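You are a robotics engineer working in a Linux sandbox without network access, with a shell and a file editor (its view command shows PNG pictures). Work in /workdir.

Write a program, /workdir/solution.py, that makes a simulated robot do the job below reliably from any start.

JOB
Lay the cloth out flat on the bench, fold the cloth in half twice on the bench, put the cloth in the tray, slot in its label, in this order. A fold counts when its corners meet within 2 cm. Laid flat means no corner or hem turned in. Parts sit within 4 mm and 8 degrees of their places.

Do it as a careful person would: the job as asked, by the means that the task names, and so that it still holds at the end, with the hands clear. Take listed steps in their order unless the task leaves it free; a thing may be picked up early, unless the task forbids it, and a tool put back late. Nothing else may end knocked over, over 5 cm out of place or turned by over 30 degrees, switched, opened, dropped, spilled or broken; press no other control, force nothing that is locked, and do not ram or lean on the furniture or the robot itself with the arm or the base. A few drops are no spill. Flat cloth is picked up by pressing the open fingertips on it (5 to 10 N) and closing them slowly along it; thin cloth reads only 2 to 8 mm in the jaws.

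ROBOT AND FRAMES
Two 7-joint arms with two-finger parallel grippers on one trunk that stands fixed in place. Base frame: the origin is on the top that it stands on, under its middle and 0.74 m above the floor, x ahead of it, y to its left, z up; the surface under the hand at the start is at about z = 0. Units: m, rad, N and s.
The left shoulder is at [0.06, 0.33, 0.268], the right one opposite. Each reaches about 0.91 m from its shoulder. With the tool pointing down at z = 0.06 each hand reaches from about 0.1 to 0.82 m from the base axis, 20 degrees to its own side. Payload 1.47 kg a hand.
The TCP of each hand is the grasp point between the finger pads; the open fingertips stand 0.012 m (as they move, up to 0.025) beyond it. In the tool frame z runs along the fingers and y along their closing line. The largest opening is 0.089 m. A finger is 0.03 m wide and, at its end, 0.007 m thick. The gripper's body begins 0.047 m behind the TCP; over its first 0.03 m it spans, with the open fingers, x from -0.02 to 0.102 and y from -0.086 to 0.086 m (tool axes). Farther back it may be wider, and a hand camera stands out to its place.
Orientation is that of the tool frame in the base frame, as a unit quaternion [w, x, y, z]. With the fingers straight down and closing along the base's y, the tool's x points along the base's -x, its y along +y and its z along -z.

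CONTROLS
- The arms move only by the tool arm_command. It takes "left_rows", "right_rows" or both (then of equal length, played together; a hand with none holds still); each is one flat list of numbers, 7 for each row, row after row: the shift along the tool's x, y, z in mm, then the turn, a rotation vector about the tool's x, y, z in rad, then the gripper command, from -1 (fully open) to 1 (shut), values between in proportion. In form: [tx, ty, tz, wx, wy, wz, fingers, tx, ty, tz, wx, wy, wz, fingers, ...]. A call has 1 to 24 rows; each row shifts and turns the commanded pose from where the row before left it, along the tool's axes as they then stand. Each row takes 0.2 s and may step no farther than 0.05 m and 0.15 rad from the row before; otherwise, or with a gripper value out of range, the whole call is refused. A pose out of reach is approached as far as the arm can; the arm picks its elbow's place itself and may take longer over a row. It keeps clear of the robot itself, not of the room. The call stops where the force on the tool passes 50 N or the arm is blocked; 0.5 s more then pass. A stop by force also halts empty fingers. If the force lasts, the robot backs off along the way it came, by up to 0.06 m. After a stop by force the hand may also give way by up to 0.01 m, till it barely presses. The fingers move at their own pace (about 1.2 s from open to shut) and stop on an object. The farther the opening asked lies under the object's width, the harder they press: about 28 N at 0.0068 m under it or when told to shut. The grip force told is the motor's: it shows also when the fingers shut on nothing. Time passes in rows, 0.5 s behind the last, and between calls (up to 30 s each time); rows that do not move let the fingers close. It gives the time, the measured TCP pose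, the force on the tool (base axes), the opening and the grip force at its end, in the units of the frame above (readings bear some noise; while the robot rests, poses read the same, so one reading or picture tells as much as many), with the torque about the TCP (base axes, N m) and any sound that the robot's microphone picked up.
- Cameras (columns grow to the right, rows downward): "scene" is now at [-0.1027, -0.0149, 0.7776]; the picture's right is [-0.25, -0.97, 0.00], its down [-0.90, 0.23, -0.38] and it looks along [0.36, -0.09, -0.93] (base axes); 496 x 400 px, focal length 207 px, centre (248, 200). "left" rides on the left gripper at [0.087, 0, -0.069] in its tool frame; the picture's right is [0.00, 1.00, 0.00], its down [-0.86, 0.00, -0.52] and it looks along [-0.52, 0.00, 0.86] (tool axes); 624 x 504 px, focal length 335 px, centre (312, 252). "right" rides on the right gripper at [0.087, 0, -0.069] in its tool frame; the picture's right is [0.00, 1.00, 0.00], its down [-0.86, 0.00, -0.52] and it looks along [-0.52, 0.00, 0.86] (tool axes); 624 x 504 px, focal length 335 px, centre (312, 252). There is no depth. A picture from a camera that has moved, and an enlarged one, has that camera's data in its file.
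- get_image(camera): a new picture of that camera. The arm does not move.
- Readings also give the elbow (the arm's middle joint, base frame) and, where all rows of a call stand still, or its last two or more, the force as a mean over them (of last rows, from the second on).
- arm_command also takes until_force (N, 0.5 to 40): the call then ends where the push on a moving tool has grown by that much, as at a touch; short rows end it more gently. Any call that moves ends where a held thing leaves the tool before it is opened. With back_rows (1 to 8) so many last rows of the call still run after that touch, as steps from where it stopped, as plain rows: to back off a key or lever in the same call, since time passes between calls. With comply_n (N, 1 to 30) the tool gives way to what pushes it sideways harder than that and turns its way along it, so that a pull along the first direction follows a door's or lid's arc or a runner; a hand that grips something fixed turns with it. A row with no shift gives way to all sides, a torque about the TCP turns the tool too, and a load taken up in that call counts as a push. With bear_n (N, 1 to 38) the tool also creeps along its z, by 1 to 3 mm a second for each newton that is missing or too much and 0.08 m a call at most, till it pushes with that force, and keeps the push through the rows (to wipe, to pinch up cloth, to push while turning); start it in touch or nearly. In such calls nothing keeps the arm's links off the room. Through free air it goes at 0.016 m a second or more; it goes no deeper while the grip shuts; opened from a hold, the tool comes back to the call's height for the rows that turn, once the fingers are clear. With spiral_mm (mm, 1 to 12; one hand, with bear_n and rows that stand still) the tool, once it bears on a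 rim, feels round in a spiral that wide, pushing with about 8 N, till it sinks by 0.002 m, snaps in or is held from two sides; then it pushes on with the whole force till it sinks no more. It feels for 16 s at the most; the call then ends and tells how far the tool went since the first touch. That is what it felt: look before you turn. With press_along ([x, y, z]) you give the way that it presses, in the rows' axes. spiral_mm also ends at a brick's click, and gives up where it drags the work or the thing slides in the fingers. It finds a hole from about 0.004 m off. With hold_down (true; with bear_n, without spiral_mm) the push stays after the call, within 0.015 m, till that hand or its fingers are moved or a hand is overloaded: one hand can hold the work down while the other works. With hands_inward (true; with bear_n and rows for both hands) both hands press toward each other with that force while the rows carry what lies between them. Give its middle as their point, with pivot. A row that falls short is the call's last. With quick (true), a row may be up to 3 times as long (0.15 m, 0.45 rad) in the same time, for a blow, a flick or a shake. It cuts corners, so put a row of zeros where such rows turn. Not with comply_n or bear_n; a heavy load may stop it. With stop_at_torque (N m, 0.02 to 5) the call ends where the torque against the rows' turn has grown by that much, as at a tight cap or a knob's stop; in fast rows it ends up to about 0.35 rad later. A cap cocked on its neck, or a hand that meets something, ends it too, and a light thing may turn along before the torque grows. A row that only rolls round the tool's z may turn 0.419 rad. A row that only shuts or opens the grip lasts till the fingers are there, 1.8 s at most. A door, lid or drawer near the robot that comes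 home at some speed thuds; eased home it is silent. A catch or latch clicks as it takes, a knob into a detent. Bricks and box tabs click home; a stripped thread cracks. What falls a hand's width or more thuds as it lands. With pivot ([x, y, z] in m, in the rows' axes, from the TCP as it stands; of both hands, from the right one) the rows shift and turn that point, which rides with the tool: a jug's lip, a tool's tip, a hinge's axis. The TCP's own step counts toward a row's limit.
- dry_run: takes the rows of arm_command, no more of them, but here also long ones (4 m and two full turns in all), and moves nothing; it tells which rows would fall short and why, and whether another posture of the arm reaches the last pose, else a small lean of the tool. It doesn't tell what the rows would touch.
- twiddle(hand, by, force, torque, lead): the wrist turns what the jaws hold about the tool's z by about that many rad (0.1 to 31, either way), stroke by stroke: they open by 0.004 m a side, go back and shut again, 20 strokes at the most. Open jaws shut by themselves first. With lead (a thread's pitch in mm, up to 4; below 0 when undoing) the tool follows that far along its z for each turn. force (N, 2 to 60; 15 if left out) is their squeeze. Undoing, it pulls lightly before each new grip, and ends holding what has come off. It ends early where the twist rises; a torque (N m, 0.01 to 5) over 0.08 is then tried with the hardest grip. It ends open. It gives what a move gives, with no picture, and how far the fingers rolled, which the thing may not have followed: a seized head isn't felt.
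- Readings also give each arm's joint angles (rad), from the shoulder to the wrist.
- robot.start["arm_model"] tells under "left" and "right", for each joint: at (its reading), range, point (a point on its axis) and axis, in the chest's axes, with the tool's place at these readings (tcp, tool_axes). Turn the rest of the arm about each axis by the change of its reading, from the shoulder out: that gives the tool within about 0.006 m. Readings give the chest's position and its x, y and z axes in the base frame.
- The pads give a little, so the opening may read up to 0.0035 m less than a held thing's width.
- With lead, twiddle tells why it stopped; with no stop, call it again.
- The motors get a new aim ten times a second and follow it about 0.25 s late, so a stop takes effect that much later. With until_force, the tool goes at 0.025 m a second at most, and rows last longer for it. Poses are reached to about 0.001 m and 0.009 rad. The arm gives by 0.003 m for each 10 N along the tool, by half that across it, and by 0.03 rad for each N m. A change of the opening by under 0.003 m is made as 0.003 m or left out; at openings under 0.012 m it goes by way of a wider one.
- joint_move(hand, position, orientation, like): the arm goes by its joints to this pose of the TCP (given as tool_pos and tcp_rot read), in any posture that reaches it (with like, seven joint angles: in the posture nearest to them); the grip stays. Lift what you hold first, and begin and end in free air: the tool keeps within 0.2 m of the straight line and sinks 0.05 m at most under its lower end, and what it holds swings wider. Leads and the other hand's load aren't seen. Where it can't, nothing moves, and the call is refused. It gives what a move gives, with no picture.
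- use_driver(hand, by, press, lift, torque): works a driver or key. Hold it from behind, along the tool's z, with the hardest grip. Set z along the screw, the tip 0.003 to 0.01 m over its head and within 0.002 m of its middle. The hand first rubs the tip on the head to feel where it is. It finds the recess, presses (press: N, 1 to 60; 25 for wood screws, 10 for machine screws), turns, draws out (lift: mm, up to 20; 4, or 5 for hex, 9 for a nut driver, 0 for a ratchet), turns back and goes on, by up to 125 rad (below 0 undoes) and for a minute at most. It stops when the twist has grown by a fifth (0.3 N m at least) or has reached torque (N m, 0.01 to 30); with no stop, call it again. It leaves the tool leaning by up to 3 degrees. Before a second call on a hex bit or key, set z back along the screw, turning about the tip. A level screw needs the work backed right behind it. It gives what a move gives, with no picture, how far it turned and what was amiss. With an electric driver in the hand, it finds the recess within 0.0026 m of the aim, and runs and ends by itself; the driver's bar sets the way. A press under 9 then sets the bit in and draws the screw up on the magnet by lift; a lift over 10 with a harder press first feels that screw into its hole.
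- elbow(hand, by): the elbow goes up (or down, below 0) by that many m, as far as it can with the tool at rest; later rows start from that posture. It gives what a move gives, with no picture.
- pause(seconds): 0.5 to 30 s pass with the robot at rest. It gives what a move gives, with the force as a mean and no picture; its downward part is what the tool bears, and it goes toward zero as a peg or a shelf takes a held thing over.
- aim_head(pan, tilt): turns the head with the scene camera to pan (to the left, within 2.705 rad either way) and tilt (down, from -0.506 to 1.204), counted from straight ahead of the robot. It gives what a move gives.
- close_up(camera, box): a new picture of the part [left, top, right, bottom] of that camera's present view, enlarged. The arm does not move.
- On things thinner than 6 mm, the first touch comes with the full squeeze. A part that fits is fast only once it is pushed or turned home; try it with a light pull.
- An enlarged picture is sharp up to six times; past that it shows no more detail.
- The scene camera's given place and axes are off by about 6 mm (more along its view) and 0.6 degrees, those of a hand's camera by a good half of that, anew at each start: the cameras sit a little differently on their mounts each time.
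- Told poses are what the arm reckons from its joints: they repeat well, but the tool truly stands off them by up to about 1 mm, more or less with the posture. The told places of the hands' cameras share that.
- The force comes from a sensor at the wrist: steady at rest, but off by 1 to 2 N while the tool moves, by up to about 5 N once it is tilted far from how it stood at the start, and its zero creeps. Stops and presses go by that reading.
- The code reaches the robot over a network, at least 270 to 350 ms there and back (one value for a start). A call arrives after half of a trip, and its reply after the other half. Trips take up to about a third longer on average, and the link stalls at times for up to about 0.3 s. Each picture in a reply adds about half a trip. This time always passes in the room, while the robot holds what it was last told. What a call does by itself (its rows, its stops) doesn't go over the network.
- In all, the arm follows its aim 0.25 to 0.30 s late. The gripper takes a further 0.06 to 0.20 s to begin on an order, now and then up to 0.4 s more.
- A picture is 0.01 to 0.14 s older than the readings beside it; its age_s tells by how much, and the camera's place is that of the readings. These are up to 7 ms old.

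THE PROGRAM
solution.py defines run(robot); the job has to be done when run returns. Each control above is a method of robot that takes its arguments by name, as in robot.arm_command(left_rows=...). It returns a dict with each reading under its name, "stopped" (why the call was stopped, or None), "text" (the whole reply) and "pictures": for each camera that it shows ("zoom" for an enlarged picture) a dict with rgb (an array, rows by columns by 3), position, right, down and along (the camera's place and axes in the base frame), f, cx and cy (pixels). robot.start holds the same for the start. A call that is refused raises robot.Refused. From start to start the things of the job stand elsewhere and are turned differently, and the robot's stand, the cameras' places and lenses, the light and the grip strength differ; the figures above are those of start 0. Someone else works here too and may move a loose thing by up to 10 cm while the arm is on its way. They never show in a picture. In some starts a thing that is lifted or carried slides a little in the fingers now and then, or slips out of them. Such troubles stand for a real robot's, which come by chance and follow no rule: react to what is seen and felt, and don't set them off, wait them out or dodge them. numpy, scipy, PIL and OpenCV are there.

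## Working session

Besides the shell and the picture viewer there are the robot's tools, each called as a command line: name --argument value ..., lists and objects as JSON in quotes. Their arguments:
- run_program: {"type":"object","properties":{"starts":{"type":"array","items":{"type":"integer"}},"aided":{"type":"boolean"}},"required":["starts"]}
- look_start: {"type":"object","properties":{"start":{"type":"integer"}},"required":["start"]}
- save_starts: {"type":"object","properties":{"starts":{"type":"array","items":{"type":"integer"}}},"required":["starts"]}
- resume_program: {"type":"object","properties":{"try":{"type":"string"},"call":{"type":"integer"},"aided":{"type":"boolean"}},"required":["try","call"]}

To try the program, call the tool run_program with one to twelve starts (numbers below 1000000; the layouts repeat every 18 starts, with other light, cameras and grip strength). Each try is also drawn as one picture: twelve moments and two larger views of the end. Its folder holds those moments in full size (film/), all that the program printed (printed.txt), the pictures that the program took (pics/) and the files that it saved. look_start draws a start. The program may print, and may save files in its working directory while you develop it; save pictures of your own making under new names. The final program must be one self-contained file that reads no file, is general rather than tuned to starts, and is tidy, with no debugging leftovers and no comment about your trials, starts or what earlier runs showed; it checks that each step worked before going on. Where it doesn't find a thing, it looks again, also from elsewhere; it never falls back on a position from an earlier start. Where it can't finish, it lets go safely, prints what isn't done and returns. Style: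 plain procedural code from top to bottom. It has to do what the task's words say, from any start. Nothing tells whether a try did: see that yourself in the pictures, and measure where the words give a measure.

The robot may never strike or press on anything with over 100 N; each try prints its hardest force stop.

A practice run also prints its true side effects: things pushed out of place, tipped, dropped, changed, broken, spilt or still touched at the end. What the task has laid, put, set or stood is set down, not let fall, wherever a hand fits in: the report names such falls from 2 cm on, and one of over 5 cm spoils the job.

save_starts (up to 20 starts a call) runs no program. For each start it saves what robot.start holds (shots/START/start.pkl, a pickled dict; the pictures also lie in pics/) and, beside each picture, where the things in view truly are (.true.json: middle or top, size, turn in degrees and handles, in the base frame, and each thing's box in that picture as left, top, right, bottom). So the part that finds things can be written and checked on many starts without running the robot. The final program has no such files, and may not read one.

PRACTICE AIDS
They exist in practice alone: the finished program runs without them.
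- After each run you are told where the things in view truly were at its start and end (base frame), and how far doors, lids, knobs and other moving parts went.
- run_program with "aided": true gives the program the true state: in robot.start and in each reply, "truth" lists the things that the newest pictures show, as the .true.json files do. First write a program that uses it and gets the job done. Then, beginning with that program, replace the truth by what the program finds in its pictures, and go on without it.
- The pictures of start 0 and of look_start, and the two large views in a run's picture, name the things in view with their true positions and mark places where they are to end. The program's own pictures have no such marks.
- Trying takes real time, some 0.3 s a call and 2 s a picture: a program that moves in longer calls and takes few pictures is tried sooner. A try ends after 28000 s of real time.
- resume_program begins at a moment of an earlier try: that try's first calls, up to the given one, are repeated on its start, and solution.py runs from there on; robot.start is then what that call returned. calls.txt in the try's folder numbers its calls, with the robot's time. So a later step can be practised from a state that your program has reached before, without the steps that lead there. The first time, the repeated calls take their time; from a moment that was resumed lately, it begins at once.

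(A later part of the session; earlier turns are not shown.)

```bash
cd /workdir/src; cat b_see.py c_find.py
```

```text
# ---------------------------------------------------------------- pictures

def prepare(picture, camera):
    """A picture with its colours as floats and its camera's axes as the columns of a matrix."""
    return {"camera": camera, "rgb": np.asarray(picture["rgb"], np.float32), "f": picture["f"],
            "centre": np.array([picture["cx"], picture["cy"]], float), "eye": np.array(picture["position"], float),
            "frame": np.array([picture["right"], picture["down"], picture["along"]], float).T}


def snap(camera):
    view = prepare(call("get_image", camera=camera)["pictures"][camera], camera)
    if camera in BOTH and width(camera) > OPEN - 0.0005 and state["misfit"][camera] > 0.35:
        calibrate(view)
    return view


def mounted(view):
    """Place and axes of a view's camera, with what is known of its mount's error."""
    error = state["mount"][view["camera"]]
    return view["eye"] + view["frame"] @ error[:3], view["frame"] @ Rotation.from_rotvec(error[3:]).as_matrix()


def project(view, points):
    eye, frame = mounted(view)
    local = (np.asarray(points, float) - eye) @ frame
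    return view["centre"] + view["f"] * local[..., :2] / np.maximum(local[..., 2:], 1e-3)


def on_plane(view, pixels, z):
    eye, frame = mounted(view)
    slope = (np.asarray(pixels, float) - view["centre"]) / view["f"]
    ray = slope @ frame[:, :2].T + frame[:, 2]
    return (eye + ray * (z - eye[2]) / np.minimum(ray[..., 2:], -1e-3))[..., :2]


def sample(image, pixels):
    return ndimage.map_coordinates(image, [pixels[..., 1], pixels[..., 0]], order=1, mode="nearest")


def calibrate(view):
    """Find how a hand's camera truly sits on its mount, from the outline of the open fingers."""
    hand = view["camera"]
    grey = cv2.GaussianBlur(cv2.resize(view["rgb"][..., 0], None, fx=3, fy=3, interpolation=cv2.INTER_CUBIC), (0, 0), 1.5)
    window, white = np.ones((19, 19), np.uint8), np.percentile(grey, 80)
    light, dark = cv2.dilate(grey, window), cv2.erode(grey, window)
    finger = np.where((light > 0.4 * white) & (dark < 0.3 * white), grey < (light + dark) / 2, grey < 0.3 * white)
    inside, outside = (cv2.distanceTransform(m.astype(np.uint8), cv2.DIST_L2, 0) for m in (finger, ~finger))
    distance = cv2.GaussianBlur(np.where(finger, 0.5 - inside, outside - 0.5), (0, 0), 0.8)
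    edges = np.concatenate([np.linspace(*edge) for edge in FINGER_EDGES]) / 1000
    edges = np.r_[edges, edges * [1, -1, 1]]
    in_tool = dict(view, eye=CAMERA_PLACE, frame=CAMERA_AXES)
    spread, before = np.array([0.004] * 3 + [0.002, 0.003, 0.006]), state["mount"][hand]

    def miss(error):
        state["mount"][hand] = error
        return np.r_[sample(distance, 3 * project(in_tool, edges) + 1), 0.75 * error / spread]

    fit = least_squares(miss, before, x_scale=spread, loss="soft_l1")
    misfit = float(np.sqrt(np.mean(fit.fun[:-6] ** 2)))
    state["mount"][hand] = fit.x if misfit < state["misfit"][hand] else before
    state["misfit"][hand] = min(misfit, state["misfit"][hand])
    dbg("calibrate", hand, (fit.x * 1000).round(1), "%.2f" % misfit)  #DBG


def tint(view, other):
    """How much redder each pixel is than the pale bench: log of red over green (1) or over blue (2)."""
    colour = cv2.GaussianBlur(view["rgb"], (0, 0), 0.7) + 4
    ratio = np.log(colour[..., 0] / colour[..., other])
    return ratio - np.median(ratio[colour[..., 1] >= np.percentile(colour[..., 1], 75)])


def rims(mask):
    return [rim[:, 0] for rim in cv2.findContours(mask.astype(np.uint8), cv2.RETR_EXTERNAL, cv2.CHAIN_APPROX_NONE)[0]]


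def is_whole(view, rim):
    return rim.min() > 2 and (rim.max(0) < np.array(view["rgb"].shape[1::-1]) - 3).all()


def cloth_outline(view, z=0.002, level=0.52):
    """Outline of the cloth at height z, and whether the picture holds all of it; None if there is none."""
    red = tint(view, 1)
    pixels = np.dstack(np.indices(red.shape)[::-1])
    red[np.linalg.norm(on_plane(view, pixels, z), axis=2) > ROOM] = 0
    count, labels = cv2.connectedComponents((red > level).astype(np.uint8))
    votes = np.bincount(labels[red > 0.68], minlength=count)
    if votes.max() < 40 or area(on_plane(view, rims(labels == votes.argmax())[0], z)) < 0.004:
        return None, False
    rim = np.concatenate(rims((votes > 0.2 * votes.max())[labels]))
    return on_plane(view, rim, z), is_whole(view, rim)


def corner(outline, u, v):
    """The corner of an outline that points along u + v."""
    a, b = outline @ u, outline @ v
    tip = np.argmax(a + b)
    near = np.hypot(a - a[tip], b - b[tip]) < 0.018
    return a[near].max() * u + b[near].max() * v


def corners(outline, ahead=0.0):
    """Far right, far left, near left and near right corner, with far about the heading `ahead`."""
    angle = cv2.minAreaRect((outline * 1000).astype(np.float32))[2]
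    u, v = axes(ahead + wrap(angle - ahead, 90))
    return np.array([corner(outline, u * s, v * t) for s, t in ((1, -1), (1, 1), (-1, 1), (-1, -1))])


def sides(quad):
    """Lengths of the far, left, near and right side."""
    return np.linalg.norm(np.roll(quad, -1, 0) - quad, axis=1)


def centre(outline):
    return (outline.min(0) + outline.max(0)) / 2


def area(outline):
    return cv2.contourArea((outline * 1000).astype(np.float32)) / 1e6


def off_outline(view, rim, boxes, spot):
    """Distance in pixels of each point of a rim from the outline of boxes that stand at (x, y, heading)."""
    u, v = axes(spot[2])
    gaps = []
    for along, across, heights in boxes:
        tips = project(view, [at(spot[:2] + a * u + b * v, z) for a in along for b in across for z in heights])
        planes = ConvexHull(tips).equations
        gaps.append((rim @ planes[:, :2].T + planes[:, 2]).max(1))
    return np.min(gaps, 0) + 0.5


def find_wooden(view, boxes, turns, near=(0.4, 0.0), within=0.7):
    """Where a wooden thing of this shape stands in a view, as (x, y, heading); None if it is not seen."""
    along, across, heights = boxes[0]
    size, best = np.sort([np.ptp(along), np.ptp(across)]), (0.55, None)
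    bridge = np.ones((2 * int(0.005 * view["f"] / view["eye"][2]) + 1,) * 2, np.uint8)
    brown = tint(view, 2)
    masks = [cv2.morphologyEx((brown > level).astype(np.uint8), cv2.MORPH_CLOSE, bridge) for level in (0.18, 0.25, 0.35, 0.45)]
    for rim in [rim for mask in masks for rim in rims(mask)]:
        middle, extent, angle = cv2.minAreaRect((on_plane(view, rim, heights[1]) * 1000).astype(np.float32))
        middle, unlike = np.divide(middle, 1000), np.abs(np.sort(extent) / 1000 - 1.1 * size) > 0.12 * size + 0.008
        if unlike.any() or not is_whole(view, rim) or np.linalg.norm(middle - near) > within:
            continue
        for quarter in range(turns):
            guess = [*middle, angle + 90 * quarter]
            fit = least_squares(lambda spot: off_outline(view, rim, boxes, spot), guess, loss="cauchy",
                                x_scale=[0.001, 0.001, 1.0])
            score = np.mean(np.abs(fit.fun) < 1.2 + 0.0006 * view["f"] / view["eye"][2])
            if score > best[0]:
                best = score, fit.x
    dbg("find", view["camera"], len(boxes), "%.2f" % best[0], best[1])  #DBG
    return best[1]


def find_card(view, near):
    """The bright top edge of the card in its stand, as (x, y, heading); None if it is not seen."""
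    stand = find_wooden(view, STAND, 2, near, 0.15)
    if stand is None:
        return None
    u, v = axes(stand[2])
    across, along = np.arange(-0.008, 0.008, 0.0003), np.arange(-0.055, 0.055, 0.0003)
    light = sample(view["rgb"][..., 2], project(view, [[at(stand[:2] + a * u + b * v, CARD_TOP) for b in along] for a in across]))
    row = light.mean(1).argmax()
    line = light[max(row - 5, 0):row + 6].max(0)
    dim, bright = np.percentile(line, [10, 70])
    ends = along[line >= (dim + bright) / 2][[0, -1]]
    dbg("card edge %.1f %.2f" % (np.ptp(ends) * 1000, bright / dim))  #DBG
    if abs(np.ptp(ends) - CARD) > 0.005 or bright < 1.3 * dim:
        return None
    return np.r_[stand[:2] + across[row] * u + ends.mean() * v, wrap(stand[2], 180)]


def ink(view):
    """How much darker each pixel is than pale paper close about it."""
    size = 2 * int(0.002 * view["f"] / view["eye"][2]) + 3
    colour = cv2.GaussianBlur(view["rgb"], (0, 0), size / 12)
    paper = cv2.morphologyEx(colour, cv2.MORPH_CLOSE, np.ones((size, size), np.uint8)) + 4
    return (1 - (colour[..., 1] + 4) / paper[..., 1]) * (paper[..., 1] > 0.7 * paper[..., 0]) * (paper[..., 1] > 35)


def print_sized(view, rim):
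    """Whether a rim has about the size of the border that is printed on the label."""
    short, long = np.sort(cv2.minAreaRect((on_plane(view, rim, 0.02) * 1000).astype(np.float32))[1])
    return 60 < long < 110 and 6 < short < 45


def off_border(view, rim, spot):
    """Distance in mm of a rim from the inside of the label's printed border, at (x, y, z, heading, pitch, roll)."""
    eye, frame = mounted(view)
    turn = Rotation.from_euler("ZXY", spot[3:], degrees=True).as_matrix()
    rays, source = np.c_[(rim - view["centre"]) / view["f"], np.ones(len(rim))] @ frame.T @ turn, (eye - spot[:3]) @ turn
    beyond = np.abs(source - rays * source[2] / rays[:, 2:])[:, :2] - BORDER + 0.002
    return 1000 * (np.linalg.norm(np.maximum(beyond, 0), axis=1) + np.minimum(beyond.max(1), 0) - 0.002)


def foot_shows(view, head, turn):
    """How well the edges in a picture fit a foot below the label's head."""
    def contrast(inner, outer):
        pixels = project(view, head + np.array([np.linspace(*inner, 15), np.linspace(*outer, 15)]) / 1000 @ turn.T[:2])
        return np.mean([np.median(np.abs(np.diff(np.log(sample(view["rgb"][..., k], pixels) + 4), axis=0))) for k in range(3)])

    return np.median([contrast(((-28, -36), (28, -36)), ((-28, -39), (28, -39)))] + [
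        contrast(((30.5 * s, -19), (30.5 * s, -34)), ((33.5 * s, -19), (33.5 * s, -34))) for s in (1, -1)]) - contrast(
        ((-28, -14.2), (28, -14.2)), ((-28, -17), (28, -17)))


def read_label(view):
    """The middle of the label's head and its axes (along, up, out), from an enlarged picture; or None."""
    best = 0.3, None
    for level in (0.15, 0.25):
        found, nesting = cv2.findContours((ink(view) > level).astype(np.uint8), cv2.RETR_CCOMP, cv2.CHAIN_APPROX_NONE)
        for rim in [r[::3, 0] for k, r in enumerate(found) if nesting[0, k, 3] >= 0 and print_sized(view, r[:, 0])]:
            middle, extent, angle = cv2.minAreaRect((on_plane(view, rim, 0.02) * 1000).astype(np.float32))
            for pitch in (-60, -20, 20, 60):
                guess = [*np.divide(middle, 1000), 0.02, angle + 90 * (extent[0] < extent[1]), pitch, 0.0]
                fit = least_squares(lambda spot: off_border(view, rim, spot), guess, loss="cauchy", f_scale=0.3,
                                    x_scale=[0.001] * 3 + [1.0] * 3)
                if np.abs(fit.fun).mean() < best[0] and -0.01 < fit.x[2] < 0.1:
                    best = np.abs(fit.fun).mean(), fit.x
    if best[1] is None:
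        return None
    head, turn = best[1][:3], Rotation.from_euler("ZXY", best[1][3:], degrees=True).as_matrix()
    dbg("label %.2f" % best[0], mm(head), best[1][3:].round(), np.round([foot_shows(view, head, turn * [s, s, 1]) for s in (1, -1)], 2))  #DBG
    return head, max((turn, turn * [-1, -1, 1]), key=lambda way: foot_shows(view, head, way))


def find_label(hand):
    """Look closely where a hand's view looks most like print. Gives the label's head and axes, or None."""
    view = snap(hand)
    density, box = cv2.GaussianBlur(np.clip(ink(view), 0.05, 0.25), (0, 0), 11)[:400], np.array([220, 180])
    for _ in range(3):
        peak = cv2.minMaxLoc(density)[3]
        start = np.clip(peak - box // 2, 0, view["rgb"].shape[1::-1] - box - 1)
        zoom = call("close_up", camera=hand, box=[*start.tolist(), *(start + box).tolist()])["pictures"]["zoom"]
        label = read_label(prepare(zoom, hand))
        if label is not None:
            return label
        cv2.circle(density, peak, 45, 0.0, -1)
    return None


def overlook(hand, point, z, side=0.0):
    """A pose at height z, within easy reach, from which the hand's camera has this point in free view."""
    base = shoulder(hand)[:2]
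    out = point[:2] + axes(side)[0] * (0.42 * z - 0.058) - base
    return at(base + unit(out) * np.clip(np.linalg.norm(out), 0.33, 0.62), z), down(side)


# ---------------------------------------------------------------- finding things

def park_left():
    """The left hand waits over the tray, out of the right hand's way."""
    move({"left": (*overlook("left", state["tray"][:2] + [0.03, 0], 0.25), OPEN)})


def find_tray(guesses):
    """Look down on the tray from the left hand, over each guess in turn and then over the places around."""
    around = [guesses[0] + shift for shift in ([0.0, 0.1], [0.0, -0.1], [-0.1, 0.0], [0.1, 0.0])]
    for point in guesses + around:
        swing_to("left", *overlook("left", point + [0.03, 0], 0.25))
        tray = find_wooden(snap("left"), TRAY, 4)
        if tray is not None:
            state["tray"] = tray
            return
    raise Trouble("the tray was not found")


def see_cloth(guess, z=0.33):
    """The whole outline of the cloth, seen from the right hand, which looks around if it has to."""
    others = [guess + shift for shift in ([0, -0.2], [0.15, 0], [-0.15, -0.3], [0, 0.2])]
    for _ in range(8):
        move({"right": (*overlook("right", guess, z), OPEN)})
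        outline, whole = cloth_outline(snap("right"))
        if outline is None:
            guess, z = others.pop(0) if others else guess, 0.33
        elif whole and np.linalg.norm(centre(outline) - guess) < 0.06:
            dbg("seen", mm(corners(outline)), mm(sides(corners(outline))), "%.4f" % area(outline))  #DBG
            return outline
        else:
            guess, z = centre(outline), z if whole else min(z + 0.05, 0.38)
    raise Trouble("the cloth was not found")


def look_round():
    """Find the tray and the cloth, beginning with what the first pictures show. Gives the cloth's outline."""
    views = {camera: prepare(picture, camera) for camera, picture in state["robot"].start["pictures"].items()}
    tray = find_wooden(views["scene"], TRAY, 4)
    find_tray(([] if tray is None else [tray[:2]]) + [pose("left")[0][:2]])
    seen = [cloth_outline(views[camera])[0] for camera in ("scene", "right")]
    guess = centre(np.concatenate([outline for outline in seen if outline is not None] or [[pose("right")[0][:2]]]))
    swing_to("right", *overlook("right", guess, 0.33))
    return see_cloth(guess)
```

```bash
cd /workdir/src; cat d_cloth.py
```

```text
# ---------------------------------------------------------------- handling cloth

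def work_place():
    """The middle of the free bench beside the tray, where both hands reach."""
    return np.array([0.39, min(state["tray"][1] - 0.32, 0.0)])


def pair(middle, z, ahead, half, side=0.0, lean=0.0, tilt=0.0):
    """Both hands abreast, facing the heading `ahead`, their cameras turned outward by `side` degrees."""
    return {h: (at(middle + SIDE[h] * half * axes(ahead)[1], z), down(ahead + SIDE[h] * side, outward, SIDE[h] * tilt))
            for h, outward in zip(BOTH, np.broadcast_to(lean, 2))}


def with_jaws(stop, opening):
    return {hand: (*goal, opening) for hand, goal in stop.items()}


def half_apart():
    return np.linalg.norm((pose("left")[0] - pose("right")[0])[:2]) / 2


def tension():
    """How hard the cloth draws the two hands together."""
    pull = np.subtract(state["now"]["right_wrist_force"], state["now"]["left_wrist_force"]) / 2
    return pull @ unit(pose("left")[0] - pose("right")[0])


def twist(hand):
    """Torque about the fingers' breadth, which tells how unevenly the two fingertips bear."""
    return np.dot(state["now"][hand + "_moment"], pose(hand)[1][:, 0])


def press(hands, opening, force, tries):
    """Set the hands on the cloth, and rock them till all fingertips bear alike."""
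    free = {hand: twist(hand) for hand in hands}
    for hand in hands:
        touch(hand, 0.0)
    rock = dict.fromkeys(hands, 0.0)
    for _ in range(tries):
        play({h: [(pose(h)[0], pose(h)[1] @ Rotation.from_rotvec([rock[h], 0, 0]).as_matrix(), opening)] * 3
              for h in hands}, bear_n=force)
        uneven = {hand: (twist(hand) - free[hand]) / (force * opening / 2) for hand in hands}
        dbg("uneven", np.round(list(uneven.values()), 2))  #DBG
        rock = {hand: 0.009 * np.clip(share, -1, 1) * (abs(share) > 0.25) for hand, share in uneven.items()}
        if max(map(abs, uneven.values())) < 0.35:
            break


def pinch(hands, opening, force=7, tries=1, back=(0.0, 0.0, 0.0)):
    """Press the hands on the cloth and close them along it. With `back`, the finger on that side stays put."""
    press(hands, opening, force, tries)
    steps = list(np.linspace(opening, 0.012, 2 + int(opening / 0.015))) + [0.0] * 3
    play({h: [(pose(h)[0] + np.multiply(back, opening - max(w, 0.008)) / 2, pose(h)[1], w) for w in steps]
          for h in hands}, bear_n=force)
    if max(map(width, hands)) > 0.014:
        dbg("STALL", width("left"), width("right"))  #DBG
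        play({h: [(*pose(h), 0.0)] * 8 for h in hands}, bear_n=5)
    if not all(map(holds, hands)):
        raise Trouble("the cloth was not gripped")


def see_from(hand, z=0.002):
    """What a hand sees of the cloth's outline from where it stands."""
    outline = cloth_outline(snap(hand), z)[0]
    if outline is None:
        raise Trouble("the cloth was not where it had been seen")
    return outline


def reach(outline, origin, way, beside=0.015):
    """How far an outline extends along a ray."""
    local = outline - origin
    return (local[np.abs(local @ [way[1], -way[0]]) < beside] @ way).max(initial=-CLOTH)


def has_size(outline, length, breadth, slack):
    """Whether an outline is a full rectangle of about this size."""
    quad = corners(outline)
    lengths = np.sort(sides(quad))
    return (np.abs(lengths - [breadth, breadth, length, length]).max() < slack
            and area(outline) > 0.85 * lengths[:2].mean() * lengths[2:].mean())


def is_flat(outline):
    return area(outline) > 0.96 * CLOTH ** 2 and sides(corners(outline)).min() > 0.955 * CLOTH


def is_strip(outline):
    return has_size(outline, CLOTH + 0.012, CLOTH / 2 + 0.006, 0.022)


def is_packet(outline):
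    return has_size(outline, CLOTH / 2 + 0.011, CLOTH / 2 + 0.005, 0.02)


# ---------------------------------------------------------------- laying flat

def draw_open(outline):
    """Press on the edge that lies open and draw the cloth along by it, which pulls its pleats out."""
    quad = corners(outline)
    edge = heading(quad[1] - quad[2])
    grip = (quad[1] + quad[2]) / 2 - 0.025 * axes(edge)[1]
    move({"right": (at(grip, 0.12), down(-30), 0.0)}, {"right": (at(grip, 0.055), down(-30))})
    touch("right", 0.0)
    x, y = work_place()
    drag("right", [([x + 0.02, grip[1] + 0.04], -edge / 2), ([x + 0.01, grip[1] + 0.14], -edge), ([x - 0.02, y + 0.13], -edge)])
    rise(["right"], 0.10)
    return see_cloth(work_place())


def far_corners(ahead):
    """Each hand looks at the far corner of the cloth on its side. Gives their middle, distance and heading."""
    u, v = axes(ahead)
    left, right = (corner(see_from(hand), u, SIDE[hand] * v) for hand in BOTH)
    dbg("far corners", mm(right), mm(left), "hands", mm(pose("right")[0]), mm(pose("left")[0]), "true", truth() and mm(truth()["own_corners"]))  #DBG
    return (left + right) / 2, np.linalg.norm(left - right), heading(left - right) - 90


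def hang(outline):
    """Pinch up the two far corners and hold the cloth taut between them. Gives where the hands stand."""
    quad = corners(outline)
    middle, length, ahead = quad[:2].mean(0), sides(quad)[0], heading(quad[1] - quad[0]) - 90
    above = pair(middle - 0.005 * axes(ahead)[0], 0.09, ahead, length / 2 - 0.024)
    move({"right": (above["right"][0] + [0, 0, 0.03], above["right"][1], 0.03)})
    move(with_jaws(above, 0.03))
    found, length, ahead = far_corners(ahead)
    if np.linalg.norm(found - middle) > 0.02:
        raise Trouble("the cloth was not where it had been seen")
    move(pair(found - 0.005 * axes(ahead)[0], 0.036, ahead, length / 2 - 0.024), step=0.02)
    pinch(BOTH, 0.03)
    middle, half = (pose("left")[0] + pose("right")[0])[:2] / 2, half_apart() + 0.0015
    top = work_place() + [0.07, 0.0]
    turned = -58 * top[1]
    move(pair(middle, 0.06, ahead, half), pair(top, 0.335, turned, half), step=0.025)
    dpull("lifted")  #DBG
    for _ in range(8):
        if not all(map(holds, BOTH)):
            raise Trouble("a corner of the cloth slipped out")
        if tension() > 1.5:
            break
        half += 0.0015
        move(pair(top, 0.335, turned, half))
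        dpull("widened")  #DBG
    return top, turned, half


def set_corners_down(middle, ahead, half):
    """Press the held corners down and open the hands outward, which smooths the corners out."""
    v = at(axes(ahead)[1], 0)
    move(pair(middle, 0.029, ahead, half - 0.004), step=0.005)
    play({h: [(*pose(h), 0.0)] * 4 for h in BOTH}, bear_n=3)
    play({h: [(pose(h)[0] + SIDE[h] * 0.011 * k * v, pose(h)[1], 0.03 * k) for k in (0.25, 0.5, 0.75, 1)]
          for h in BOTH}, bear_n=3)
    if T("SEE", 0): far_corners(ahead)  #DBG
    rise(BOTH, 0.08, 0.015)
    if T("SEE", 0): far_corners(ahead)  #DBG
    park_left()


def spread(outline):
    """Hang the cloth by two corners, so that it falls open, and lay it down at full length."""
    top, ahead, half = hang(outline)
    u = axes(ahead)[0]
    move(*[pair(top + forth * u, z, ahead, half)
           for forth, z in ((-0.15, 0.32), (-0.15, 0.28), (-0.03, 0.13), (0.05, 0.06), (0.085, 0.036))], step=0.02)
    set_corners_down(top + 0.085 * u, ahead, half)
    return see_cloth(work_place())


def lay_flat(outline):
    return draw_open(outline) if centre(outline)[1] < work_place()[1] - 0.12 else spread(outline)


# ---------------------------------------------------------------- folding

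def first_fold(outline):
    """Hang the cloth by two corners, lay its lower half down, and bring the corners onto the other two."""
    top, turned, half = hang(outline)
    u = axes(turned)[0]
    move(*[pair(top - back * u, z, turned, half) for back, z in ((0.02, 0.29), (0.185, 0.135), (0.165, 0.105))], step=0.015)
    for short in (0.07, 0.03, 0.0):
        middle, _, ahead = far_corners(turned)
        u, v = axes(ahead)
        middle, ahead = middle - (short + T("F1U", 0.005)) * u + T("F1V", -0.004) * v, ahead - T("F1A", 0.0)
        move(pair(middle, TIPS + max(0.01, 0.004 + 0.7 * short), ahead, half), step=0.012)
    dpull("over")  #DBG
    if T("SEE", 0): far_corners(turned)  #DBG
    set_corners_down(middle, ahead, half)
    return see_cloth(middle - 0.07 * u, 0.28)


def turn_strip(outline):
    """Press on the middle of the folded strip and turn it till it points ahead."""
    quad = corners(outline)
    middle, ahead = quad.mean(0), heading(quad[1] - quad[0]) - 90
    move({"right": (at(middle, 0.10), down(ahead), 0.07)}, {"right": (at(middle, 0.04), down(ahead))})
    touch("right", -0.005)
    goal = work_place() + [0.02, 0.06]
    drag("right", [(middle + [0.02, 0], 90 - ahead), (goal, 90 - ahead)], 0.015)
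    rise(["right"], 0.10)
    return see_cloth(goal, 0.28)


def grip_middle(outline, shift, opening):
    """Pinch up a ridge across the middle of the strip. Gives where the hands stand."""
    quad = corners(outline)
    middle, ahead = quad.mean(0), heading(quad[1] - quad[2])
    u, v = axes(ahead)
    move({"right": (*pair(middle, 0.115, ahead, 0.085, 90, 12)["right"], 0.06)})
    move(with_jaws(pair(middle, 0.115, ahead, 0.055, 90, 12), 0.06))
    left, right = see_from("left", 0.003), see_from("right", 0.005)
    far, near = corner(left, u, v), corner(left, -u, v)
    origin = (far + near) / 2
    if np.linalg.norm(origin - quad[1:3].mean(0)) > 0.025:
        raise Trouble("the cloth was not where it had been seen")
    u, v = axes(heading(far - near))
    ends = (origin + (reach(left, origin, v) - T('ML', 0.022)) * v + (shift + T('SL', -0.0005)) * u,
            origin - (reach(right, origin, -v) - 0.016) * v + (shift + T('SR', 0.0025)) * u)
    middle, half, ahead = np.mean(ends, 0), np.linalg.norm(ends[0] - ends[1]) / 2, heading(ends[0] - ends[1]) - 90
    move(*[with_jaws(pair(middle, z, ahead, half, 90, (4, 11)), opening) for z in (0.07, 0.042)], step=0.02)
    pinch(BOTH, opening, 12, 4)
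    say("ridge", [mm(width(h)) for h in BOTH], mm(shift), mm(opening)); prelift()  #DBG
    return middle, ahead, half_apart() - 0.001


def smooth_ridge(hands):
    """Open the hands as they press, which lays the ridge between the fingers flat again."""
    play({h: [(*pose(h), w) for w in np.linspace(0.0, 0.066, 8)] for h in hands}, bear_n=10)
    set_jaws(hands, 0.066)
    rise(hands, 0.115, 0.015)


def second_fold(outline):
    """Lift the strip by its middle, so that its ends hang together, and lay it down."""
    for shift, opening in T("GRIPS", ((0.0, 0.056), (0.0, 0.06), (0.001, 0.053), (-0.001, 0.058), (0.001, 0.062), (0.0, 0.056))):
        middle, ahead, half = grip_middle(outline, shift, opening)
        if max(map(width, BOTH)) < PROPPED:
            break
        smooth_ridge(BOTH)
    else:
        raise Trouble("the middle of the strip could not be gripped")
    move(*[pair(middle, z, ahead, half, 90, (4, 11)) for z in (0.05, 0.185)], step=0.015)
    pack("hang", axes(ahead)[0])  #DBG
    if not all(map(holds, BOTH)):
        raise Trouble("the cloth slipped out")
    u, tilt = axes(LANDING)[0], 42
    end = np.array([0.41, min(state["tray"][1] - 0.27, -0.10)])
    way, turn = end - 0.16 * u - middle, LANDING - ahead
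    move(*[pair(middle + way * share, 0.185 - 0.01 * share, ahead + turn * share, half, 90, (8, 14), tilt * part)
           for share, part in ((0.2, 0.6), (0.6, 1.0), (1.0, 1.0))], step=0.015)
    landings(end, half)  #DBG
    aside = T("ASIDE", 0.0) * axes(LANDING)[1]
    move(*[pair(end - short * u + aside * (short < 0.1), z, LANDING, half, 90, (8, 14), tilt)
           for short, z in ((0.145, 0.135), (0.06, 0.09), (0.022, 0.06), (0.0, 0.044))], step=0.012)
    end = end + aside
    pack("landed", u)  #DBG
    play({h: [(*pose(h), 0.016)] * 3 for h in BOTH})
    move(*[pair(end + 0.025 * u, z, LANDING, half, 90, (8, 14), tilt) for z in (0.063, 0.14)], step=0.015)
    swing_to("left", *overlook("left", state["tray"][:2] + [0.03, 0], 0.25))
    swing_to("right", *overlook("right", end - 0.065 * u, 0.25))
    return see_cloth(end - 0.065 * u, 0.25)


# ---------------------------------------------------------------- into the tray

def trailing(tips, z, way, tilt):
    """The left hand over a place for its tips, its jaws closing along the heading `way`, its wrist tilted that way."""
    return {"left": (at(tips + TIPS * np.sin(np.radians(tilt)) * axes(way)[0], z), down(way - 90, 0, -tilt))}


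def fold_edge(outline):
    """The middle of the packet's folded edge, and the heading that this edge faces."""
    quad = corners(outline, LANDING)
    dbg("packet", mm(sides(quad)), "%.4f" % area(outline))  #DBG
    ahead = heading(quad[1] - quad[0]) - 90
    u = axes(ahead)[0]
    origin = quad[:2].mean(0) - 0.05 * u
    return origin + reach(outline, origin, u) * u, ahead


def put_in_tray(outline):
    """Scoop the packet up by its fold, and draw it over the rim with its end trailing."""
    seen, ahead = fold_edge(outline)
    move({"right": overlook("right", work_place() - [0.0, 0.22], 0.28)})
    park_left()
    find_tray([state["tray"][:2]])
    move(with_jaws(trailing(seen - 0.045 * axes(ahead)[0], 0.15, ahead, 0), OPEN))
    edge, ahead = fold_edge(see_from("left", 0.006))
    if np.linalg.norm(edge - seen) > 0.025:
        raise Trouble("the cloth was not where it had been seen")
    u = axes(ahead)[0]
    W0, ROLL = T("W0", 0.03), T("ROLL", 0.0)
    first = edge + (W0 / 2 - T("DEPTH", 0.016)) * u
    spot = first - ROLL * u
    move(*[with_jaws(trailing(first, z, ahead, 3.5), W0) for z in (0.07, 0.05)], step=0.02)
    if ROLL: move(trailing(spot, 0.036, ahead, 3.5), step=0.005)
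    if T("PICS", 0): snap("left")  #DBG
    pinch(["left"], W0, 12, 3, at(-u, 0))
    say("scoop %.1f" % (1000 * width("left")))  #DBG
    facing = 90 + wrap(state["tray"][2], 90)
    move(trailing(spot - 0.02 * u, 0.05, ahead, 0),
         *[trailing(state["tray"][:2] + forth * axes(facing)[0], z, facing, tilt) for forth, z, tilt in (
             (-0.17, 0.135, -10), (-0.03, 0.145, -15), (-0.015, 0.12, -15), (0.04, 0.08, -5), (0.067, 0.05, 0))], step=0.012)
    set_jaws(["left"], 0.026)
    rise(["left"], 0.12, 0.012)
    park_left()
    pack("in tray", axes(facing)[0])  #DBG


def is_in_tray():
    """Whether the left hand sees the folded cloth lie within the tray's walls."""
    outline = cloth_outline(snap("left"), 0.02, 0.62)[0]
    if outline is None:
        return False
    offsets = (corners(outline) - state["tray"][:2]) @ np.transpose(axes(state["tray"][2]))
    dbg("in tray?", mm(offsets), mm(sides(corners(outline))), "%.4f" % area(outline))  #DBG
    return np.abs(offsets).max() < 0.11
```

```bash
cd /workdir/src; cat e_label.py f_main.py
```

```text
# ---------------------------------------------------------------- the label

def card_grip(across):
    """Jaws that close along this heading. Close by the shoulder, the wrist leans away to leave the elbow room."""
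    holder = state["tray"][:2] - 0.11 * axes(state["tray"][2])[0] - shoulder("left")[:2]
    return down(wrap(across, 180) - 90, -np.sign(holder[1]) * np.clip(200 * (0.36 - np.linalg.norm(holder)), 0, 25))


def see_card():
    """The card in its stand behind the tray; None if the stand is empty. The tray is found anew as well."""
    for shift in ([0, 0], [0.01, -0.03]):
        u = axes(state["tray"][2])[0]
        near = state["tray"][:2] + 0.17 * u + shift
        swing_to("left", at(near - 0.082 * u, 0.25), down(state["tray"][2]))
        set_jaws(["left"], OPEN)
        view = snap("left")
        card, tray = find_card(view, near), find_wooden(view, TRAY, 4)
        if tray is not None:
            state["tray"] = tray
        if card is not None:
            return card
    return None


def draw_label(card):
    """Grip the card in its stand. Gives where the middle of its foot is in the tool's frame."""
    turn = card_grip(card[2])
    grip = at(card, CARD_TOP + 0.002) - 0.018 * at(turn[:2, 2], 0)
    dbg("card", mm(card[:2]), "%.1f" % card[2], "tray", mm(state["tray"][:2]), "%.1f" % wrap(state["tray"][2]))  #DBG
    move({"left": (at(grip, 0.12), turn, 0.03)})
    move({"left": (grip, turn)}, step=0.015)
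    set_jaws(["left"], 0.0)
    if not holds("left"):
        raise Trouble("the label was not gripped")
    dcard("gripped")  #DBG
    return pose("left")[1].T @ (at(card, 0.009) - pose("left")[0])


def see_label(hand, places):
    """Look for the label over each place in turn. Gives its head and axes."""
    for place in places:
        swing_to(hand, *overlook(hand, place, 0.22))
        set_jaws([hand], OPEN)
        label = find_label(hand)
        if label is not None:
            dlabel(label)  #DBG
            return label
    raise Trouble("the label was not found")


def grip_edges(hand, head, along):
    """Lift a lying card by the two short edges of its head; `along` is the way of the tool's y."""
    up = unit([0, 0, 1] - along[2] * along)
    turn = np.array([np.cross(up, along), along, -up]).T
    swing_to(hand, head + 0.14 * up, turn)
    move({hand: (head + 0.04 * up, turn, OPEN)}, step=0.02)
    felt = play(route([{hand: (head - 0.004 * up, turn)}], 0.003), until_force=3)
    dbg("edges", felt, mm(pose(hand)[0] - head))  #DBG
    closing = [(*pose(hand), opening) for opening in np.repeat([0.086, 0.083, 0.08, 0.077, 0.077], 2)]
    play({hand: closing}, **({"bear_n": 2} if felt else {}))
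    if not holds(hand):
        raise Trouble("the label was not gripped")
    rise([hand], 0.14, 0.01)


def pass_label():
    """The left hand takes the card from the right one by its faces. Gives where its foot is in the left tool's frame."""
    meeting, right = at(work_place() + [0.02, 0.1], 0.2), down(-90, 45)
    left = np.array([-right[:, 1], -right[:, 2], right[:, 0]]).T
    grip = meeting + 0.015 * right[:, 2] - 0.016 * left[:, 2]
    swing_to("right", meeting, right)
    swing_to("left", grip - 0.085 * left[:, 2], left)
    set_jaws(["left"], 0.02)
    move({"left": (grip, left)}, step=0.01)
    set_jaws(["left"], 0.0)
    if not holds("left"):
        raise Trouble("the label was not handed over")
    set_jaws(["right"], OPEN)
    move({"right": (meeting - 0.08 * right[:, 2], right)}, step=0.015)
    dcard("passed")  #DBG
    swing_to("right", *overlook("right", work_place() - [0.0, 0.22], 0.28))
    swing_to("left", at(state["tray"][:2] - [0.0, 0.02], 0.2), card_grip(state["tray"][2]))
    return np.array([0.0, 0.0, 0.016 + FOOT])


def regain_label(head, turn):
    """Lay a fallen card on the free bench, and take it from there by way of the right hand."""
    place, along = work_place() + [0.0, 0.03], turn[:, 0] * np.sign(turn[:2, 0] @ [1, 1])
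    swing_to("right", *overlook("right", work_place() - [0.0, 0.22], 0.28))
    grip_edges("left", head, -along)
    swing_to("left", at(place, 0.14), down(-90))
    move({"left": (at(place, 0.08), down(-90))}, step=0.02)
    touch("left", -0.014)
    set_jaws(["left"], OPEN)
    rise(["left"], 0.14)
    swing_to("left", *overlook("left", state["tray"][:2] + [0.03, 0], 0.25))
    head, turn = see_label("right", [place, place - [0.0, 0.1], place + [0.08, 0.0]])
    grip_edges("right", at(head, 0.002), -at(unit(turn[:2, 0]), 0))
    return pass_label()


def feel(foot, across, along):
    """Lower the card by the tray's holder till it meets something. Gives the height of its foot there."""
    u, v = axes(state["tray"][2])
    turn, point = card_grip(state["tray"][2]), state["tray"][:2] + (across - 0.1086) * u + along * v
    here = pose("left")[0] + pose("left")[1] @ foot
    clear = 0.071 if np.linalg.norm(here[:2] - point) < 0.02 else 0.095
    rise(["left"], clear - (pose("left")[1] @ foot)[2], 0.01)
    move({"left": (at(point, clear) - turn @ foot, turn)}, step=0.02)
    play(route([{"left": (at(point, 0.033) - turn @ foot, turn)}], 0.003), until_force=4)
    height = (pose("left")[0] + pose("left")[1] @ foot)[2]
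    dcard("feel %s h %.1f" % (mm([across, along]), height * 1000))  #DBG
    if not holds("left"):
        raise Trouble("the label slipped out")
    return height


def what_is_under(foot, across, along):
    height = feel(foot, across, along)
    return next((part for part, level in HOLDER.items() if abs(height - level) < 0.0025), None)


def seat_label(foot):
    """Feel for the holder's back plate, then for its slot and the slot's ends. Gives whether the card went home."""
    across = -0.0025
    part = what_is_under(foot, across, 0.0)
    while part == "end" and across > -0.008:
        across -= 0.002
        part = what_is_under(foot, across, 0.0)
    for along in [0.0] + [0.0013 * k * side for k in range(1, 6) for side in (-1, 1)]:
        if part == "end":
            part = what_is_under(foot, across, along)
        while part == "back" and across < 0.006:
            across += 0.001
            part = what_is_under(foot, across, along)
    return part == "floor"


def slot_label(foot):
    """Carry the card to its slot. If it has slid in the fingers, find its foot anew on the tray's side wall."""
    for _ in range(4):
        if seat_label(foot):
            set_jaws(["left"], 0.02)
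            rise(["left"], 0.14, 0.015)
            return
        foot = foot + pose("left")[1].T @ [0, 0, RIM - feel(foot, 0.04, -0.108)]
    raise Trouble("the label did not go into its slot")


def is_seated(head, turn):
    """Whether a label that is seen with this head and these axes stands in the tray's holder."""
    seat = at(state["tray"][:2] - 0.1086 * axes(state["tray"][2])[0], HOLDER["floor"] + FOOT)
    dbg("seated?", mm(head - seat), turn[2].round(2))  #DBG
    return np.linalg.norm(head - seat) < 0.008 and abs(turn[2, 2]) < 0.3


# ---------------------------------------------------------------- the job

def let_go():
    """Set down whatever the hands hold, open them, and lift them clear."""
    hands = [hand for hand in BOTH if holds(hand)]
    if hands:
        play(route([{h: (at(pose(h)[0], TIPS), pose(h)[1]) for h in hands}], 0.005), until_force=3)
    for hand in BOTH:
        set_jaws([hand], max(width(hand), 0.03))
    play(route([{h: (at(pose(h)[0], max(pose(h)[0][2], 0.16)), pose(h)[1]) for h in BOTH}], 0.015))


def next_step(outline, done):
    """Take the cloth one step further from the shape that it has. Gives its new outline; None once it is in the tray."""
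    if is_flat(outline):
        done[:] = STEPS[:1]
        dbgt("flat")  #DBG
        return first_fold(outline)
    if done and is_strip(outline):
        done[:] = STEPS[:2]
        lengths = sides(corners(outline))
        if lengths[0] < lengths[1]: strip("strip")  #DBG
        return turn_strip(outline) if lengths[0] > lengths[1] else second_fold(outline)
    if len(done) >= 2 and is_packet(outline):
        done[:] = STEPS[:3]
        pack("packet", axes(LANDING)[0], "right")  #DBG
        put_in_tray(outline)
        return None if is_in_tray() else see_cloth(work_place())
    dbgt("not flat"); (say if done else dbg)("not flat", mm(sides(corners(outline))), "%.4f" % area(outline))  #DBG
    if T("STRICT", 1) and len(done): raise KeyError("odd shape")  #DBG
    done.clear()
    return lay_flat(outline)


def do_cloth(done):
    outline = look_round()
    for _ in range(12):
        try:
            outline = next_step(outline, done)
        except Trouble as trouble:
            print("Trying again: %s." % trouble)
            let_go()
            find_tray([state["tray"][:2]])
            swing_to("right", *overlook("right", centre(outline), 0.33))
            outline = see_cloth(centre(outline))
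        if outline is None:
            done[:] = STEPS[:4]
            return
    raise Trouble("the cloth did not take the shape that it should")


def do_label(done):
    for _ in range(8):
        try:
            card = see_card()
            if card is not None:
                slot_label(draw_label(card))
                continue
            tray = state["tray"][:2]
            label = see_label("left", [tray + shift for shift in ([-0.02, 0], [0.19, -0.03], [0, -0.27], [0.17, 0.08], [0.15, -0.2])])
            if is_seated(*label):
                dcard("end")  #DBG
                done[:] = STEPS
                return
            slot_label(regain_label(*label))
        except Trouble as trouble:
            print("Trying again: %s." % trouble)
            dcard("trouble")  #DBG
            let_go()
    raise Trouble("the label could not be slotted in")


def begin(robot):
    state.update(robot=robot, now=dict(robot.start), opening={h: robot.start[h + "_grip_width"] for h in BOTH},
                 mount={camera: np.zeros(6) for camera in ("left", "right", "scene")}, misfit=dict.fromkeys(BOTH, 1.5))


def run(robot):
    begin(robot)
    done = []
    try:
        do_cloth(done)
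        do_label(done)
    except (Trouble, robot.Refused) as trouble:
        let_go()
        print("Gave up: %s. Not done: %s." % (trouble, "; ".join(STEPS[len(done):])))
```

```bash
cd /workdir/src; cat dbg.py t_begin.py t_cloth.py t_drop.py t_lab0.py t_pick.py; cat ../dev/last.sh ../dev/mont.py; ls /workdir; ls /workdir/tries | tail -12
```

```text
def dbg(*a):
    np.set_printoptions(precision=4, suppress=True, linewidth=200)
    with open("log.txt", "a") as f: print("[%.0f]" % state["now"]["time"], *a, file=f)
def say(*a):
    dbg(*a); print(*a)
def truth(name="cloth"):
    t = state["now"].get("truth")
    if not t: return None
    for x in (t["things"] if isinstance(t, dict) else t):
        if x["name"] == name: return x
def mm(a):
    return (np.array(a) * 1000).round().astype(int).tolist()
def dbgt(tag):
    c = truth()
    if c:
        C = np.array(c["own_corners"]); D = np.linalg.norm(C[:, None] - C[None], axis=2)
        others = [(mm(t["centre"]), t["yaw"]) for t in state["now"]["truth"] if t["name"] in ("tray", "label card") and "centre" in t]
        if others != state.get("others", others): dbg("OTHERS", state["others"], "->", others)
        state["others"] = others
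        dbg("  TRUE", tag, "open %.2f top %.3f" % (c["lies_open"], c["top_z"]), mm(C), "sides", mm(sides(C)), "max %.0f" % (D.max() * 1000))
def dzoom(hand, view, point, w):
    u, v = project(view, point); h = w * 0.7
    H, W = view["rgb"].shape[:2]
    u = np.clip(u, w / 2 + 1, W - 1 - w / 2); v = np.clip(v, h / 2 + 1, H - 1 - h / 2)
    return prepare(call("close_up", camera=hand, box=[int(u - w / 2), int(v - h / 2), int(u + w / 2), int(v + h / 2)])["pictures"]["zoom"], hand)
def dhand(tag, hands=BOTH):
    n = state["now"]
    for h in hands: dbg("  ", tag, h, n[h + "_tool_pos"], "F", n[h + "_wrist_force"], "w", n[h + "_grip_width"], "q", n[h + "_joint angles"])
def rel(tag):
    C = np.array(truth()["own_corners"]); D = np.linalg.norm(C[:, None] - C[None], axis=2)
    say("%-10s" % tag, "mean", mm(C.mean(0)), "rel", mm(C - C.mean(0)), "pairs %.0f %.0f max %.0f top %.0f" % (D[0, 3] * 1000, D[1, 2] * 1000, D.max() * 1000, truth()["top_z"] * 1000))
def dpull(tag):
    l, r = pose("left")[0], pose("right")[0]; d = unit(l - r); n = state["now"]
    dbg("   %s apart %.1f pull %.1f %.1f w %.1f %.1f z %.0f %.0f" % (tag, np.linalg.norm(l - r) * 1000, -np.dot(n["left_wrist_force"], d), np.dot(n["right_wrist_force"], d), width("left") * 1000, width("right") * 1000, l[2] * 1000, r[2] * 1000))
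def strip(tag):
    if not truth(): return
    C = np.array(truth()["own_corners"]); v = unit((C[1] + C[2] - C[0] - C[3])[:2]); u = np.array([v[1], -v[0]])
    e = lambda a, b: mm([(C[a] - C[b])[:2] @ u, (C[a] - C[b])[:2] @ v])
    say("%-10s" % tag, "top-bottom (ahead, left): right", e(0, 3), "left", e(1, 2), "len", mm(sides(C)[[0, 2]]), "top %.0f" % (truth()["top_z"] * 1000))
_call = call
def call(control, **args):
    reply = _call(control, **args)
    if state.get("trace") is not None and control == "arm_command":
        o, u, v = state["trace"]; out = []
        for h in BOTH:
            p, r = pose(h); n = state["now"]
            out.append("%s u %.1f v %.1f z %.1f roll %.0f yaw %.0f Fu %.1f Fv %.1f Fz %.1f w %.1f" % (h[0], (p[:2] - o) @ u * 1000, (p[:2] - o) @ v * 1000, p[2] * 1000, r[:2, 2] @ u * 1000, r[:2, 0] @ u * 1000,
                       np.dot(n[h + "_wrist_force"][:2], u), np.dot(n[h + "_wrist_force"][:2], v), n[h + "_wrist_force"][2], width(h) * 1000))
        dbg(" | ".join(out))
    return reply
def dry(*stops):
    rows = {}
    for hand in stops[0]:
        place, turn = pose(hand); rows[hand + "_rows"] = []
        for stop in stops:
            p, r = stop[hand][:2]
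            rows[hand + "_rows"] += [*(turn.T @ (p - place) * 1000), *Rotation.from_matrix(turn.T @ r).as_rotvec(), float(np.clip(1 - 2 * state["opening"][hand] / OPEN, -1, 1))]
            place, turn = p, r
    return state["robot"].dry_run(**{k: [float(x) for x in r] for k, r in rows.items()})["text"]
def local(tag, u, cam="left"):
    if not state["robot"].start.get("truth"): return
    if cam != "right": snap(cam)
    if not truth(): return say(tag, "cloth not in view")
    C = np.array(truth()["own_corners"]); D = np.linalg.norm(C[:, None] - C[None], axis=2); R = C - C.mean(0)
    say("%-8s" % tag, "along", mm(R[:, :2] @ u), "lat", mm(R[:, :2] @ [-u[1], u[0]]), "z", mm(R[:, 2]), "rot %.0f max %.0f top %.0f" % ((R[0] - R[1] + R[3] - R[2])[:2] @ [-u[1], u[0]] * 500, D.max() * 1000, truth()["top_z"] * 1000))
def T(name, default):
    return globals().get("PAR", {}).get(name, default)
def dcard(tag):
    n = state["now"]; p, r = pose("left")
    if state["robot"].start.get("truth"): snap("left")
    c = truth("label card")
    dbg(tag, "w %.1f" % (width("left") * 1000), "tcp", (p * 1000).round(1), "elbow", mm(n["left_elbow"]), "" if not c else ("card", mm(c["centre"]), "in tool", mm(r.T @ (c["centre"] - p)), c["yaw"], c["tilt"], mm(c["foot_top_z"])))
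    if c and tag == "end": say("card", mm(c["centre"]), c["yaw"], c["tilt"])
def dlabel(label):
    c = truth("label card")
    if c: dbg("label err", mm(label[0] - 0.011 * label[1][:, 1] - c["centre"]), "yaw %.0f/%.0f" % (heading(label[1][:, 0]), c["yaw"]), "tilt %.0f/%.0f" % (np.degrees(np.arccos(label[1][2, 2])), c["tilt"]))
def pack(tag, u, cam="left"):
    if not state["robot"].start.get("truth"): return
    if cam != "right": snap(cam)
    if not truth(): return say(tag, "cloth not in view")
    C = np.array(truth()["own_corners"]); D = np.linalg.norm(C[:, None] - C[None], axis=2); R = (C - C.mean(0)) * 1000
    a, l = R[:, :2] @ u, R[:, :2] @ [-u[1], u[0]]
    if tag == "hang": a = R[:, 2]
    say("%-8s" % tag, "al", a.round().astype(int).tolist(), "lat", l.round().astype(int).tolist(),
        "| outer %.0f inner %.0f gap %.0f rot %.0f m %.0f MAX %.0f top %.0f" % (a[1] - a[0], a[2] - a[3], (a[0] + a[1] - a[2] - a[3]) / 2, (l[0] - l[1] + l[3] - l[2]) / 2, l[0] - l[1] - l[3] + l[2], D.max() * 1000, truth()["top_z"] * 1000))
def prelift():
    if not state["robot"].start.get("truth") or not T("PRE", 0): return
    views = {h: snap(h) for h in BOTH}
    tips = {h: (pose(h)[0] + TIPS * pose(h)[1][:, 2])[:2] for h in BOTH}
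    v = unit(tips["left"] - tips["right"]); u = np.array([v[1], -v[0]])
    C = (tquad() - tips["left"]) @ np.array([u, v]).T * 1000
    say("prelift  along", C[:, 0].round().astype(int).tolist(), "lat", C[:, 1].round().astype(int).tolist(), "| outer %.0f inner %.0f" % (C[0, 0] + C[1, 0], C[3, 0] + C[2, 0]))
    for h in BOTH:
        o = cloth_outline(views[h], 0.004)[0]
        dbg("   ", h, [mm((corner(o, u * s, v * t) - tips["left"]) @ np.array([u, v]).T) for s, t in ((1, 1), (-1, 1), (1, -1), (-1, -1))])
def landings(end, half):
    u, v = axes(LANDING)
    for name, V in T("LV", []):
        def stop(s, z, t=42, side=0.0, yaw=0.0, wide=0.0): return pair(end - s * u + side * v, z, LANDING + yaw, half + wide, 90, (8, 14), t)
        path = V.get("PATH", ((0.16, 0.175), (0.145, 0.135), (0.06, 0.09), (0.022, 0.06), (0.0, 0.044)))
        try:
            move(stop(*path[0]), step=0.015)
            move(*[stop(*p) for p in path[1:]], step=V.get("STEP", 0.012))
            pack(name, u)
            move(stop(0.04, 0.09), stop(0.12, 0.15), stop(0.14, 0.18), step=0.02)
        except Trouble as t: say(name, t)
    if T("LV", []): move(pair(end - 0.16 * u, 0.175, LANDING, half, 90, (8, 14), 42), step=0.015)


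def resume(robot):
    begin(robot)
    for h in BOTH:
        if robot.start[h + "_finger_force"] > 0.8: state["opening"][h] = 0.0
    y = 0.41 if truth("bench")["top"][1] > 0 else 0.01
    state["tray"] = np.array([0.38, y, 0.0])

def tquad():
    return np.array(truth()["own_corners"])[:, :2]

def run(robot):
    begin(robot)
    do_cloth([])

def run(robot):
    begin(robot)
    tray = find_wooden(prepare(robot.start["pictures"]["scene"], "scene"), TRAY, 4)
    find_tray([tray[:2]])
    rng = np.random.default_rng(int(abs(robot.start["left_tool_pos"][0]) * 1e4) + int(robot.start["pictures"]["left"]["rgb"].sum()) % 1000)
    try:
        foot = draw_label(see_card())
        rise(["left"], rng.uniform(0.095, 0.15), 0.01)
        if rng.random() < 0.4:
            rise(["left"], 0.15, 0.01); p, r = pose("left"); move({"left": (p + rng.uniform(0.1, 1) * np.array([-0.28, 0.04, 0]), r)}, step=0.02)
        p, r = pose("left"); play({"left": [(p + [0, 0, 0.01 * k], r, 0.012) for k in (1, 2, 3, 4)]})
    except Trouble as t: print(t)
    let_go(); snap("left"); print("fell", truth("label card"))
    try: do_label([])
    except Trouble as t: print(t)

def run(robot):
    begin(robot)
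    tray = find_wooden(prepare(robot.start["pictures"]["scene"], "scene"), TRAY, 4)
    find_tray([tray[:2]])
    for _ in range(3):
        try:
            slot_label(); return
        except Trouble as t:
            print(t); dcard("trouble"); let_go()
            if truth("label card") and truth("label card")["tilt"] < 80: return

def edge_pick(hand, head, foot_way, floor):
    turn = down(foot_way)
    swing_to(hand, at(head, 0.14), turn)
    move({hand: (at(head, floor + 0.03), turn, OPEN)}, step=0.02)
    touch(hand, floor - 0.014)
    dbg("touched", mm(pose(hand)[0]), state["now"][hand + "_wrist_force"])
    play({hand: [(*pose(hand), w) for w in (0.089, 0.086, 0.086, 0.083, 0.083, 0.080, 0.080, 0.077, 0.077, 0.077, 0.077)]}, bear_n=2)
    n = state["now"]; dbg("closed", mm(pose(hand)[0]), width(hand), n[hand + "_finger_force"], n[hand + "_wrist_force"])
    rise([hand], 0.09, 0.01); snap(hand); c = truth("label card")
    say("lifted", hand, "%.1f" % (width(hand) * 1000), n[hand + "_finger_force"], mm(c["centre"] - pose(hand)[0]), c["yaw"], c["tilt"])

def run(robot):
    resume(robot)
    move({"left": (*overlook("left", np.array([0.59, -0.03]), 0.2), OPEN)}); v = snap("left"); dzoom("left", v, [0.58, -0.03, 0.01], 200)
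    c = truth("label card"); print(c)
    edge_pick("left", np.array([0.591, -0.03]), 179, 0.0)
    spot = work_place() + [0.0, 0.03]
    swing_to("right", *overlook("right", work_place() - [0.0, 0.25], 0.28))
    swing_to("left", at(spot, 0.1), down(-90))
    move({"left": (at(spot, 0.045), down(-90))}); touch("left", -0.014); set_jaws(["left"], OPEN); rise(["left"], 0.2)
    swing_to("left", *overlook("left", state["tray"][:2] + [0.03, 0], 0.25))
    swing_to("right", *overlook("right", spot, 0.2)); v = snap("right"); c = truth("label card"); print(c); dzoom("right", v, c["centre"], 200)
    edge_pick("right", np.array(c["centre"][:2]) + [0, 0.012], -90, 0.0)
    meet = at(work_place() + [0.02, 0.1], 0.2)
    swing_to("right", meet, down(-90, 45))
    h = unit([0, 1, 1]); n = unit([0, -1, 1]); middle = meet - 0.015 * n
    turn = np.array([[1, 0, 0], np.cross(-h, [1, 0, 0]), -h], float).T
    swing_to("left", middle + 0.1 * h, turn)
    set_jaws(["left"], 0.02); snap("left"); snap("right"); snap("scene")
    print(dry({"left": (middle + 0.016 * h, turn)}))
    move({"left": (middle + 0.016 * h, turn)}, step=0.01); snap("left"); snap("right")
    set_jaws(["left"], 0.0); dcard("both"); print(state["now"]["left_wrist_force"], state["now"]["right_wrist_force"])
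    set_jaws(["right"], OPEN); move({"right": (meet + 0.08 * n, down(-90, 45))}, step=0.015); dcard("taken")
#!/bin/bash
D=${D:-$(ls -d /workdir/runs/* | tail -1)}
grep -vE "calibrate|touch|  pinch (left|right)|swing|find " $D/log.txt | cut -c1-${1:-170}
import sys,glob,os
from PIL import Image, ImageDraw
out=sys.argv[1]; cols=int(sys.argv[2]); sc=float(sys.argv[3]); files=sys.argv[4:]
ims=[Image.open(f).convert('RGB') for f in files]
w=int(max(i.width for i in ims)*sc); h=int(max(i.height for i in ims)*sc)
W=Image.new('RGB',(w*cols,h*((len(ims)+cols-1)//cols)))
for k,(i,f) in enumerate(zip(ims,files)):
    i=i.resize((int(i.width*sc),int(i.height*sc)),Image.LANCZOS)
    d=ImageDraw.Draw(i); t='/'.join(f.split('/')[-3:]).replace('/pics/',' ').replace('.png','')
    d.rectangle([0,0,6*len(t)+4,12],fill=(0,0,0)); d.text((2,0),t,fill=(0,255,255))
    W.paste(i,((k%cols)*w,(k//cols)*h))
W.save('/workdir/pics/'+out+'.png')
__pycache__
bak
dev
pics
runs
shots
solution.py
src
start0ls: cannot access '/workdir/tries': No such file or directory
```

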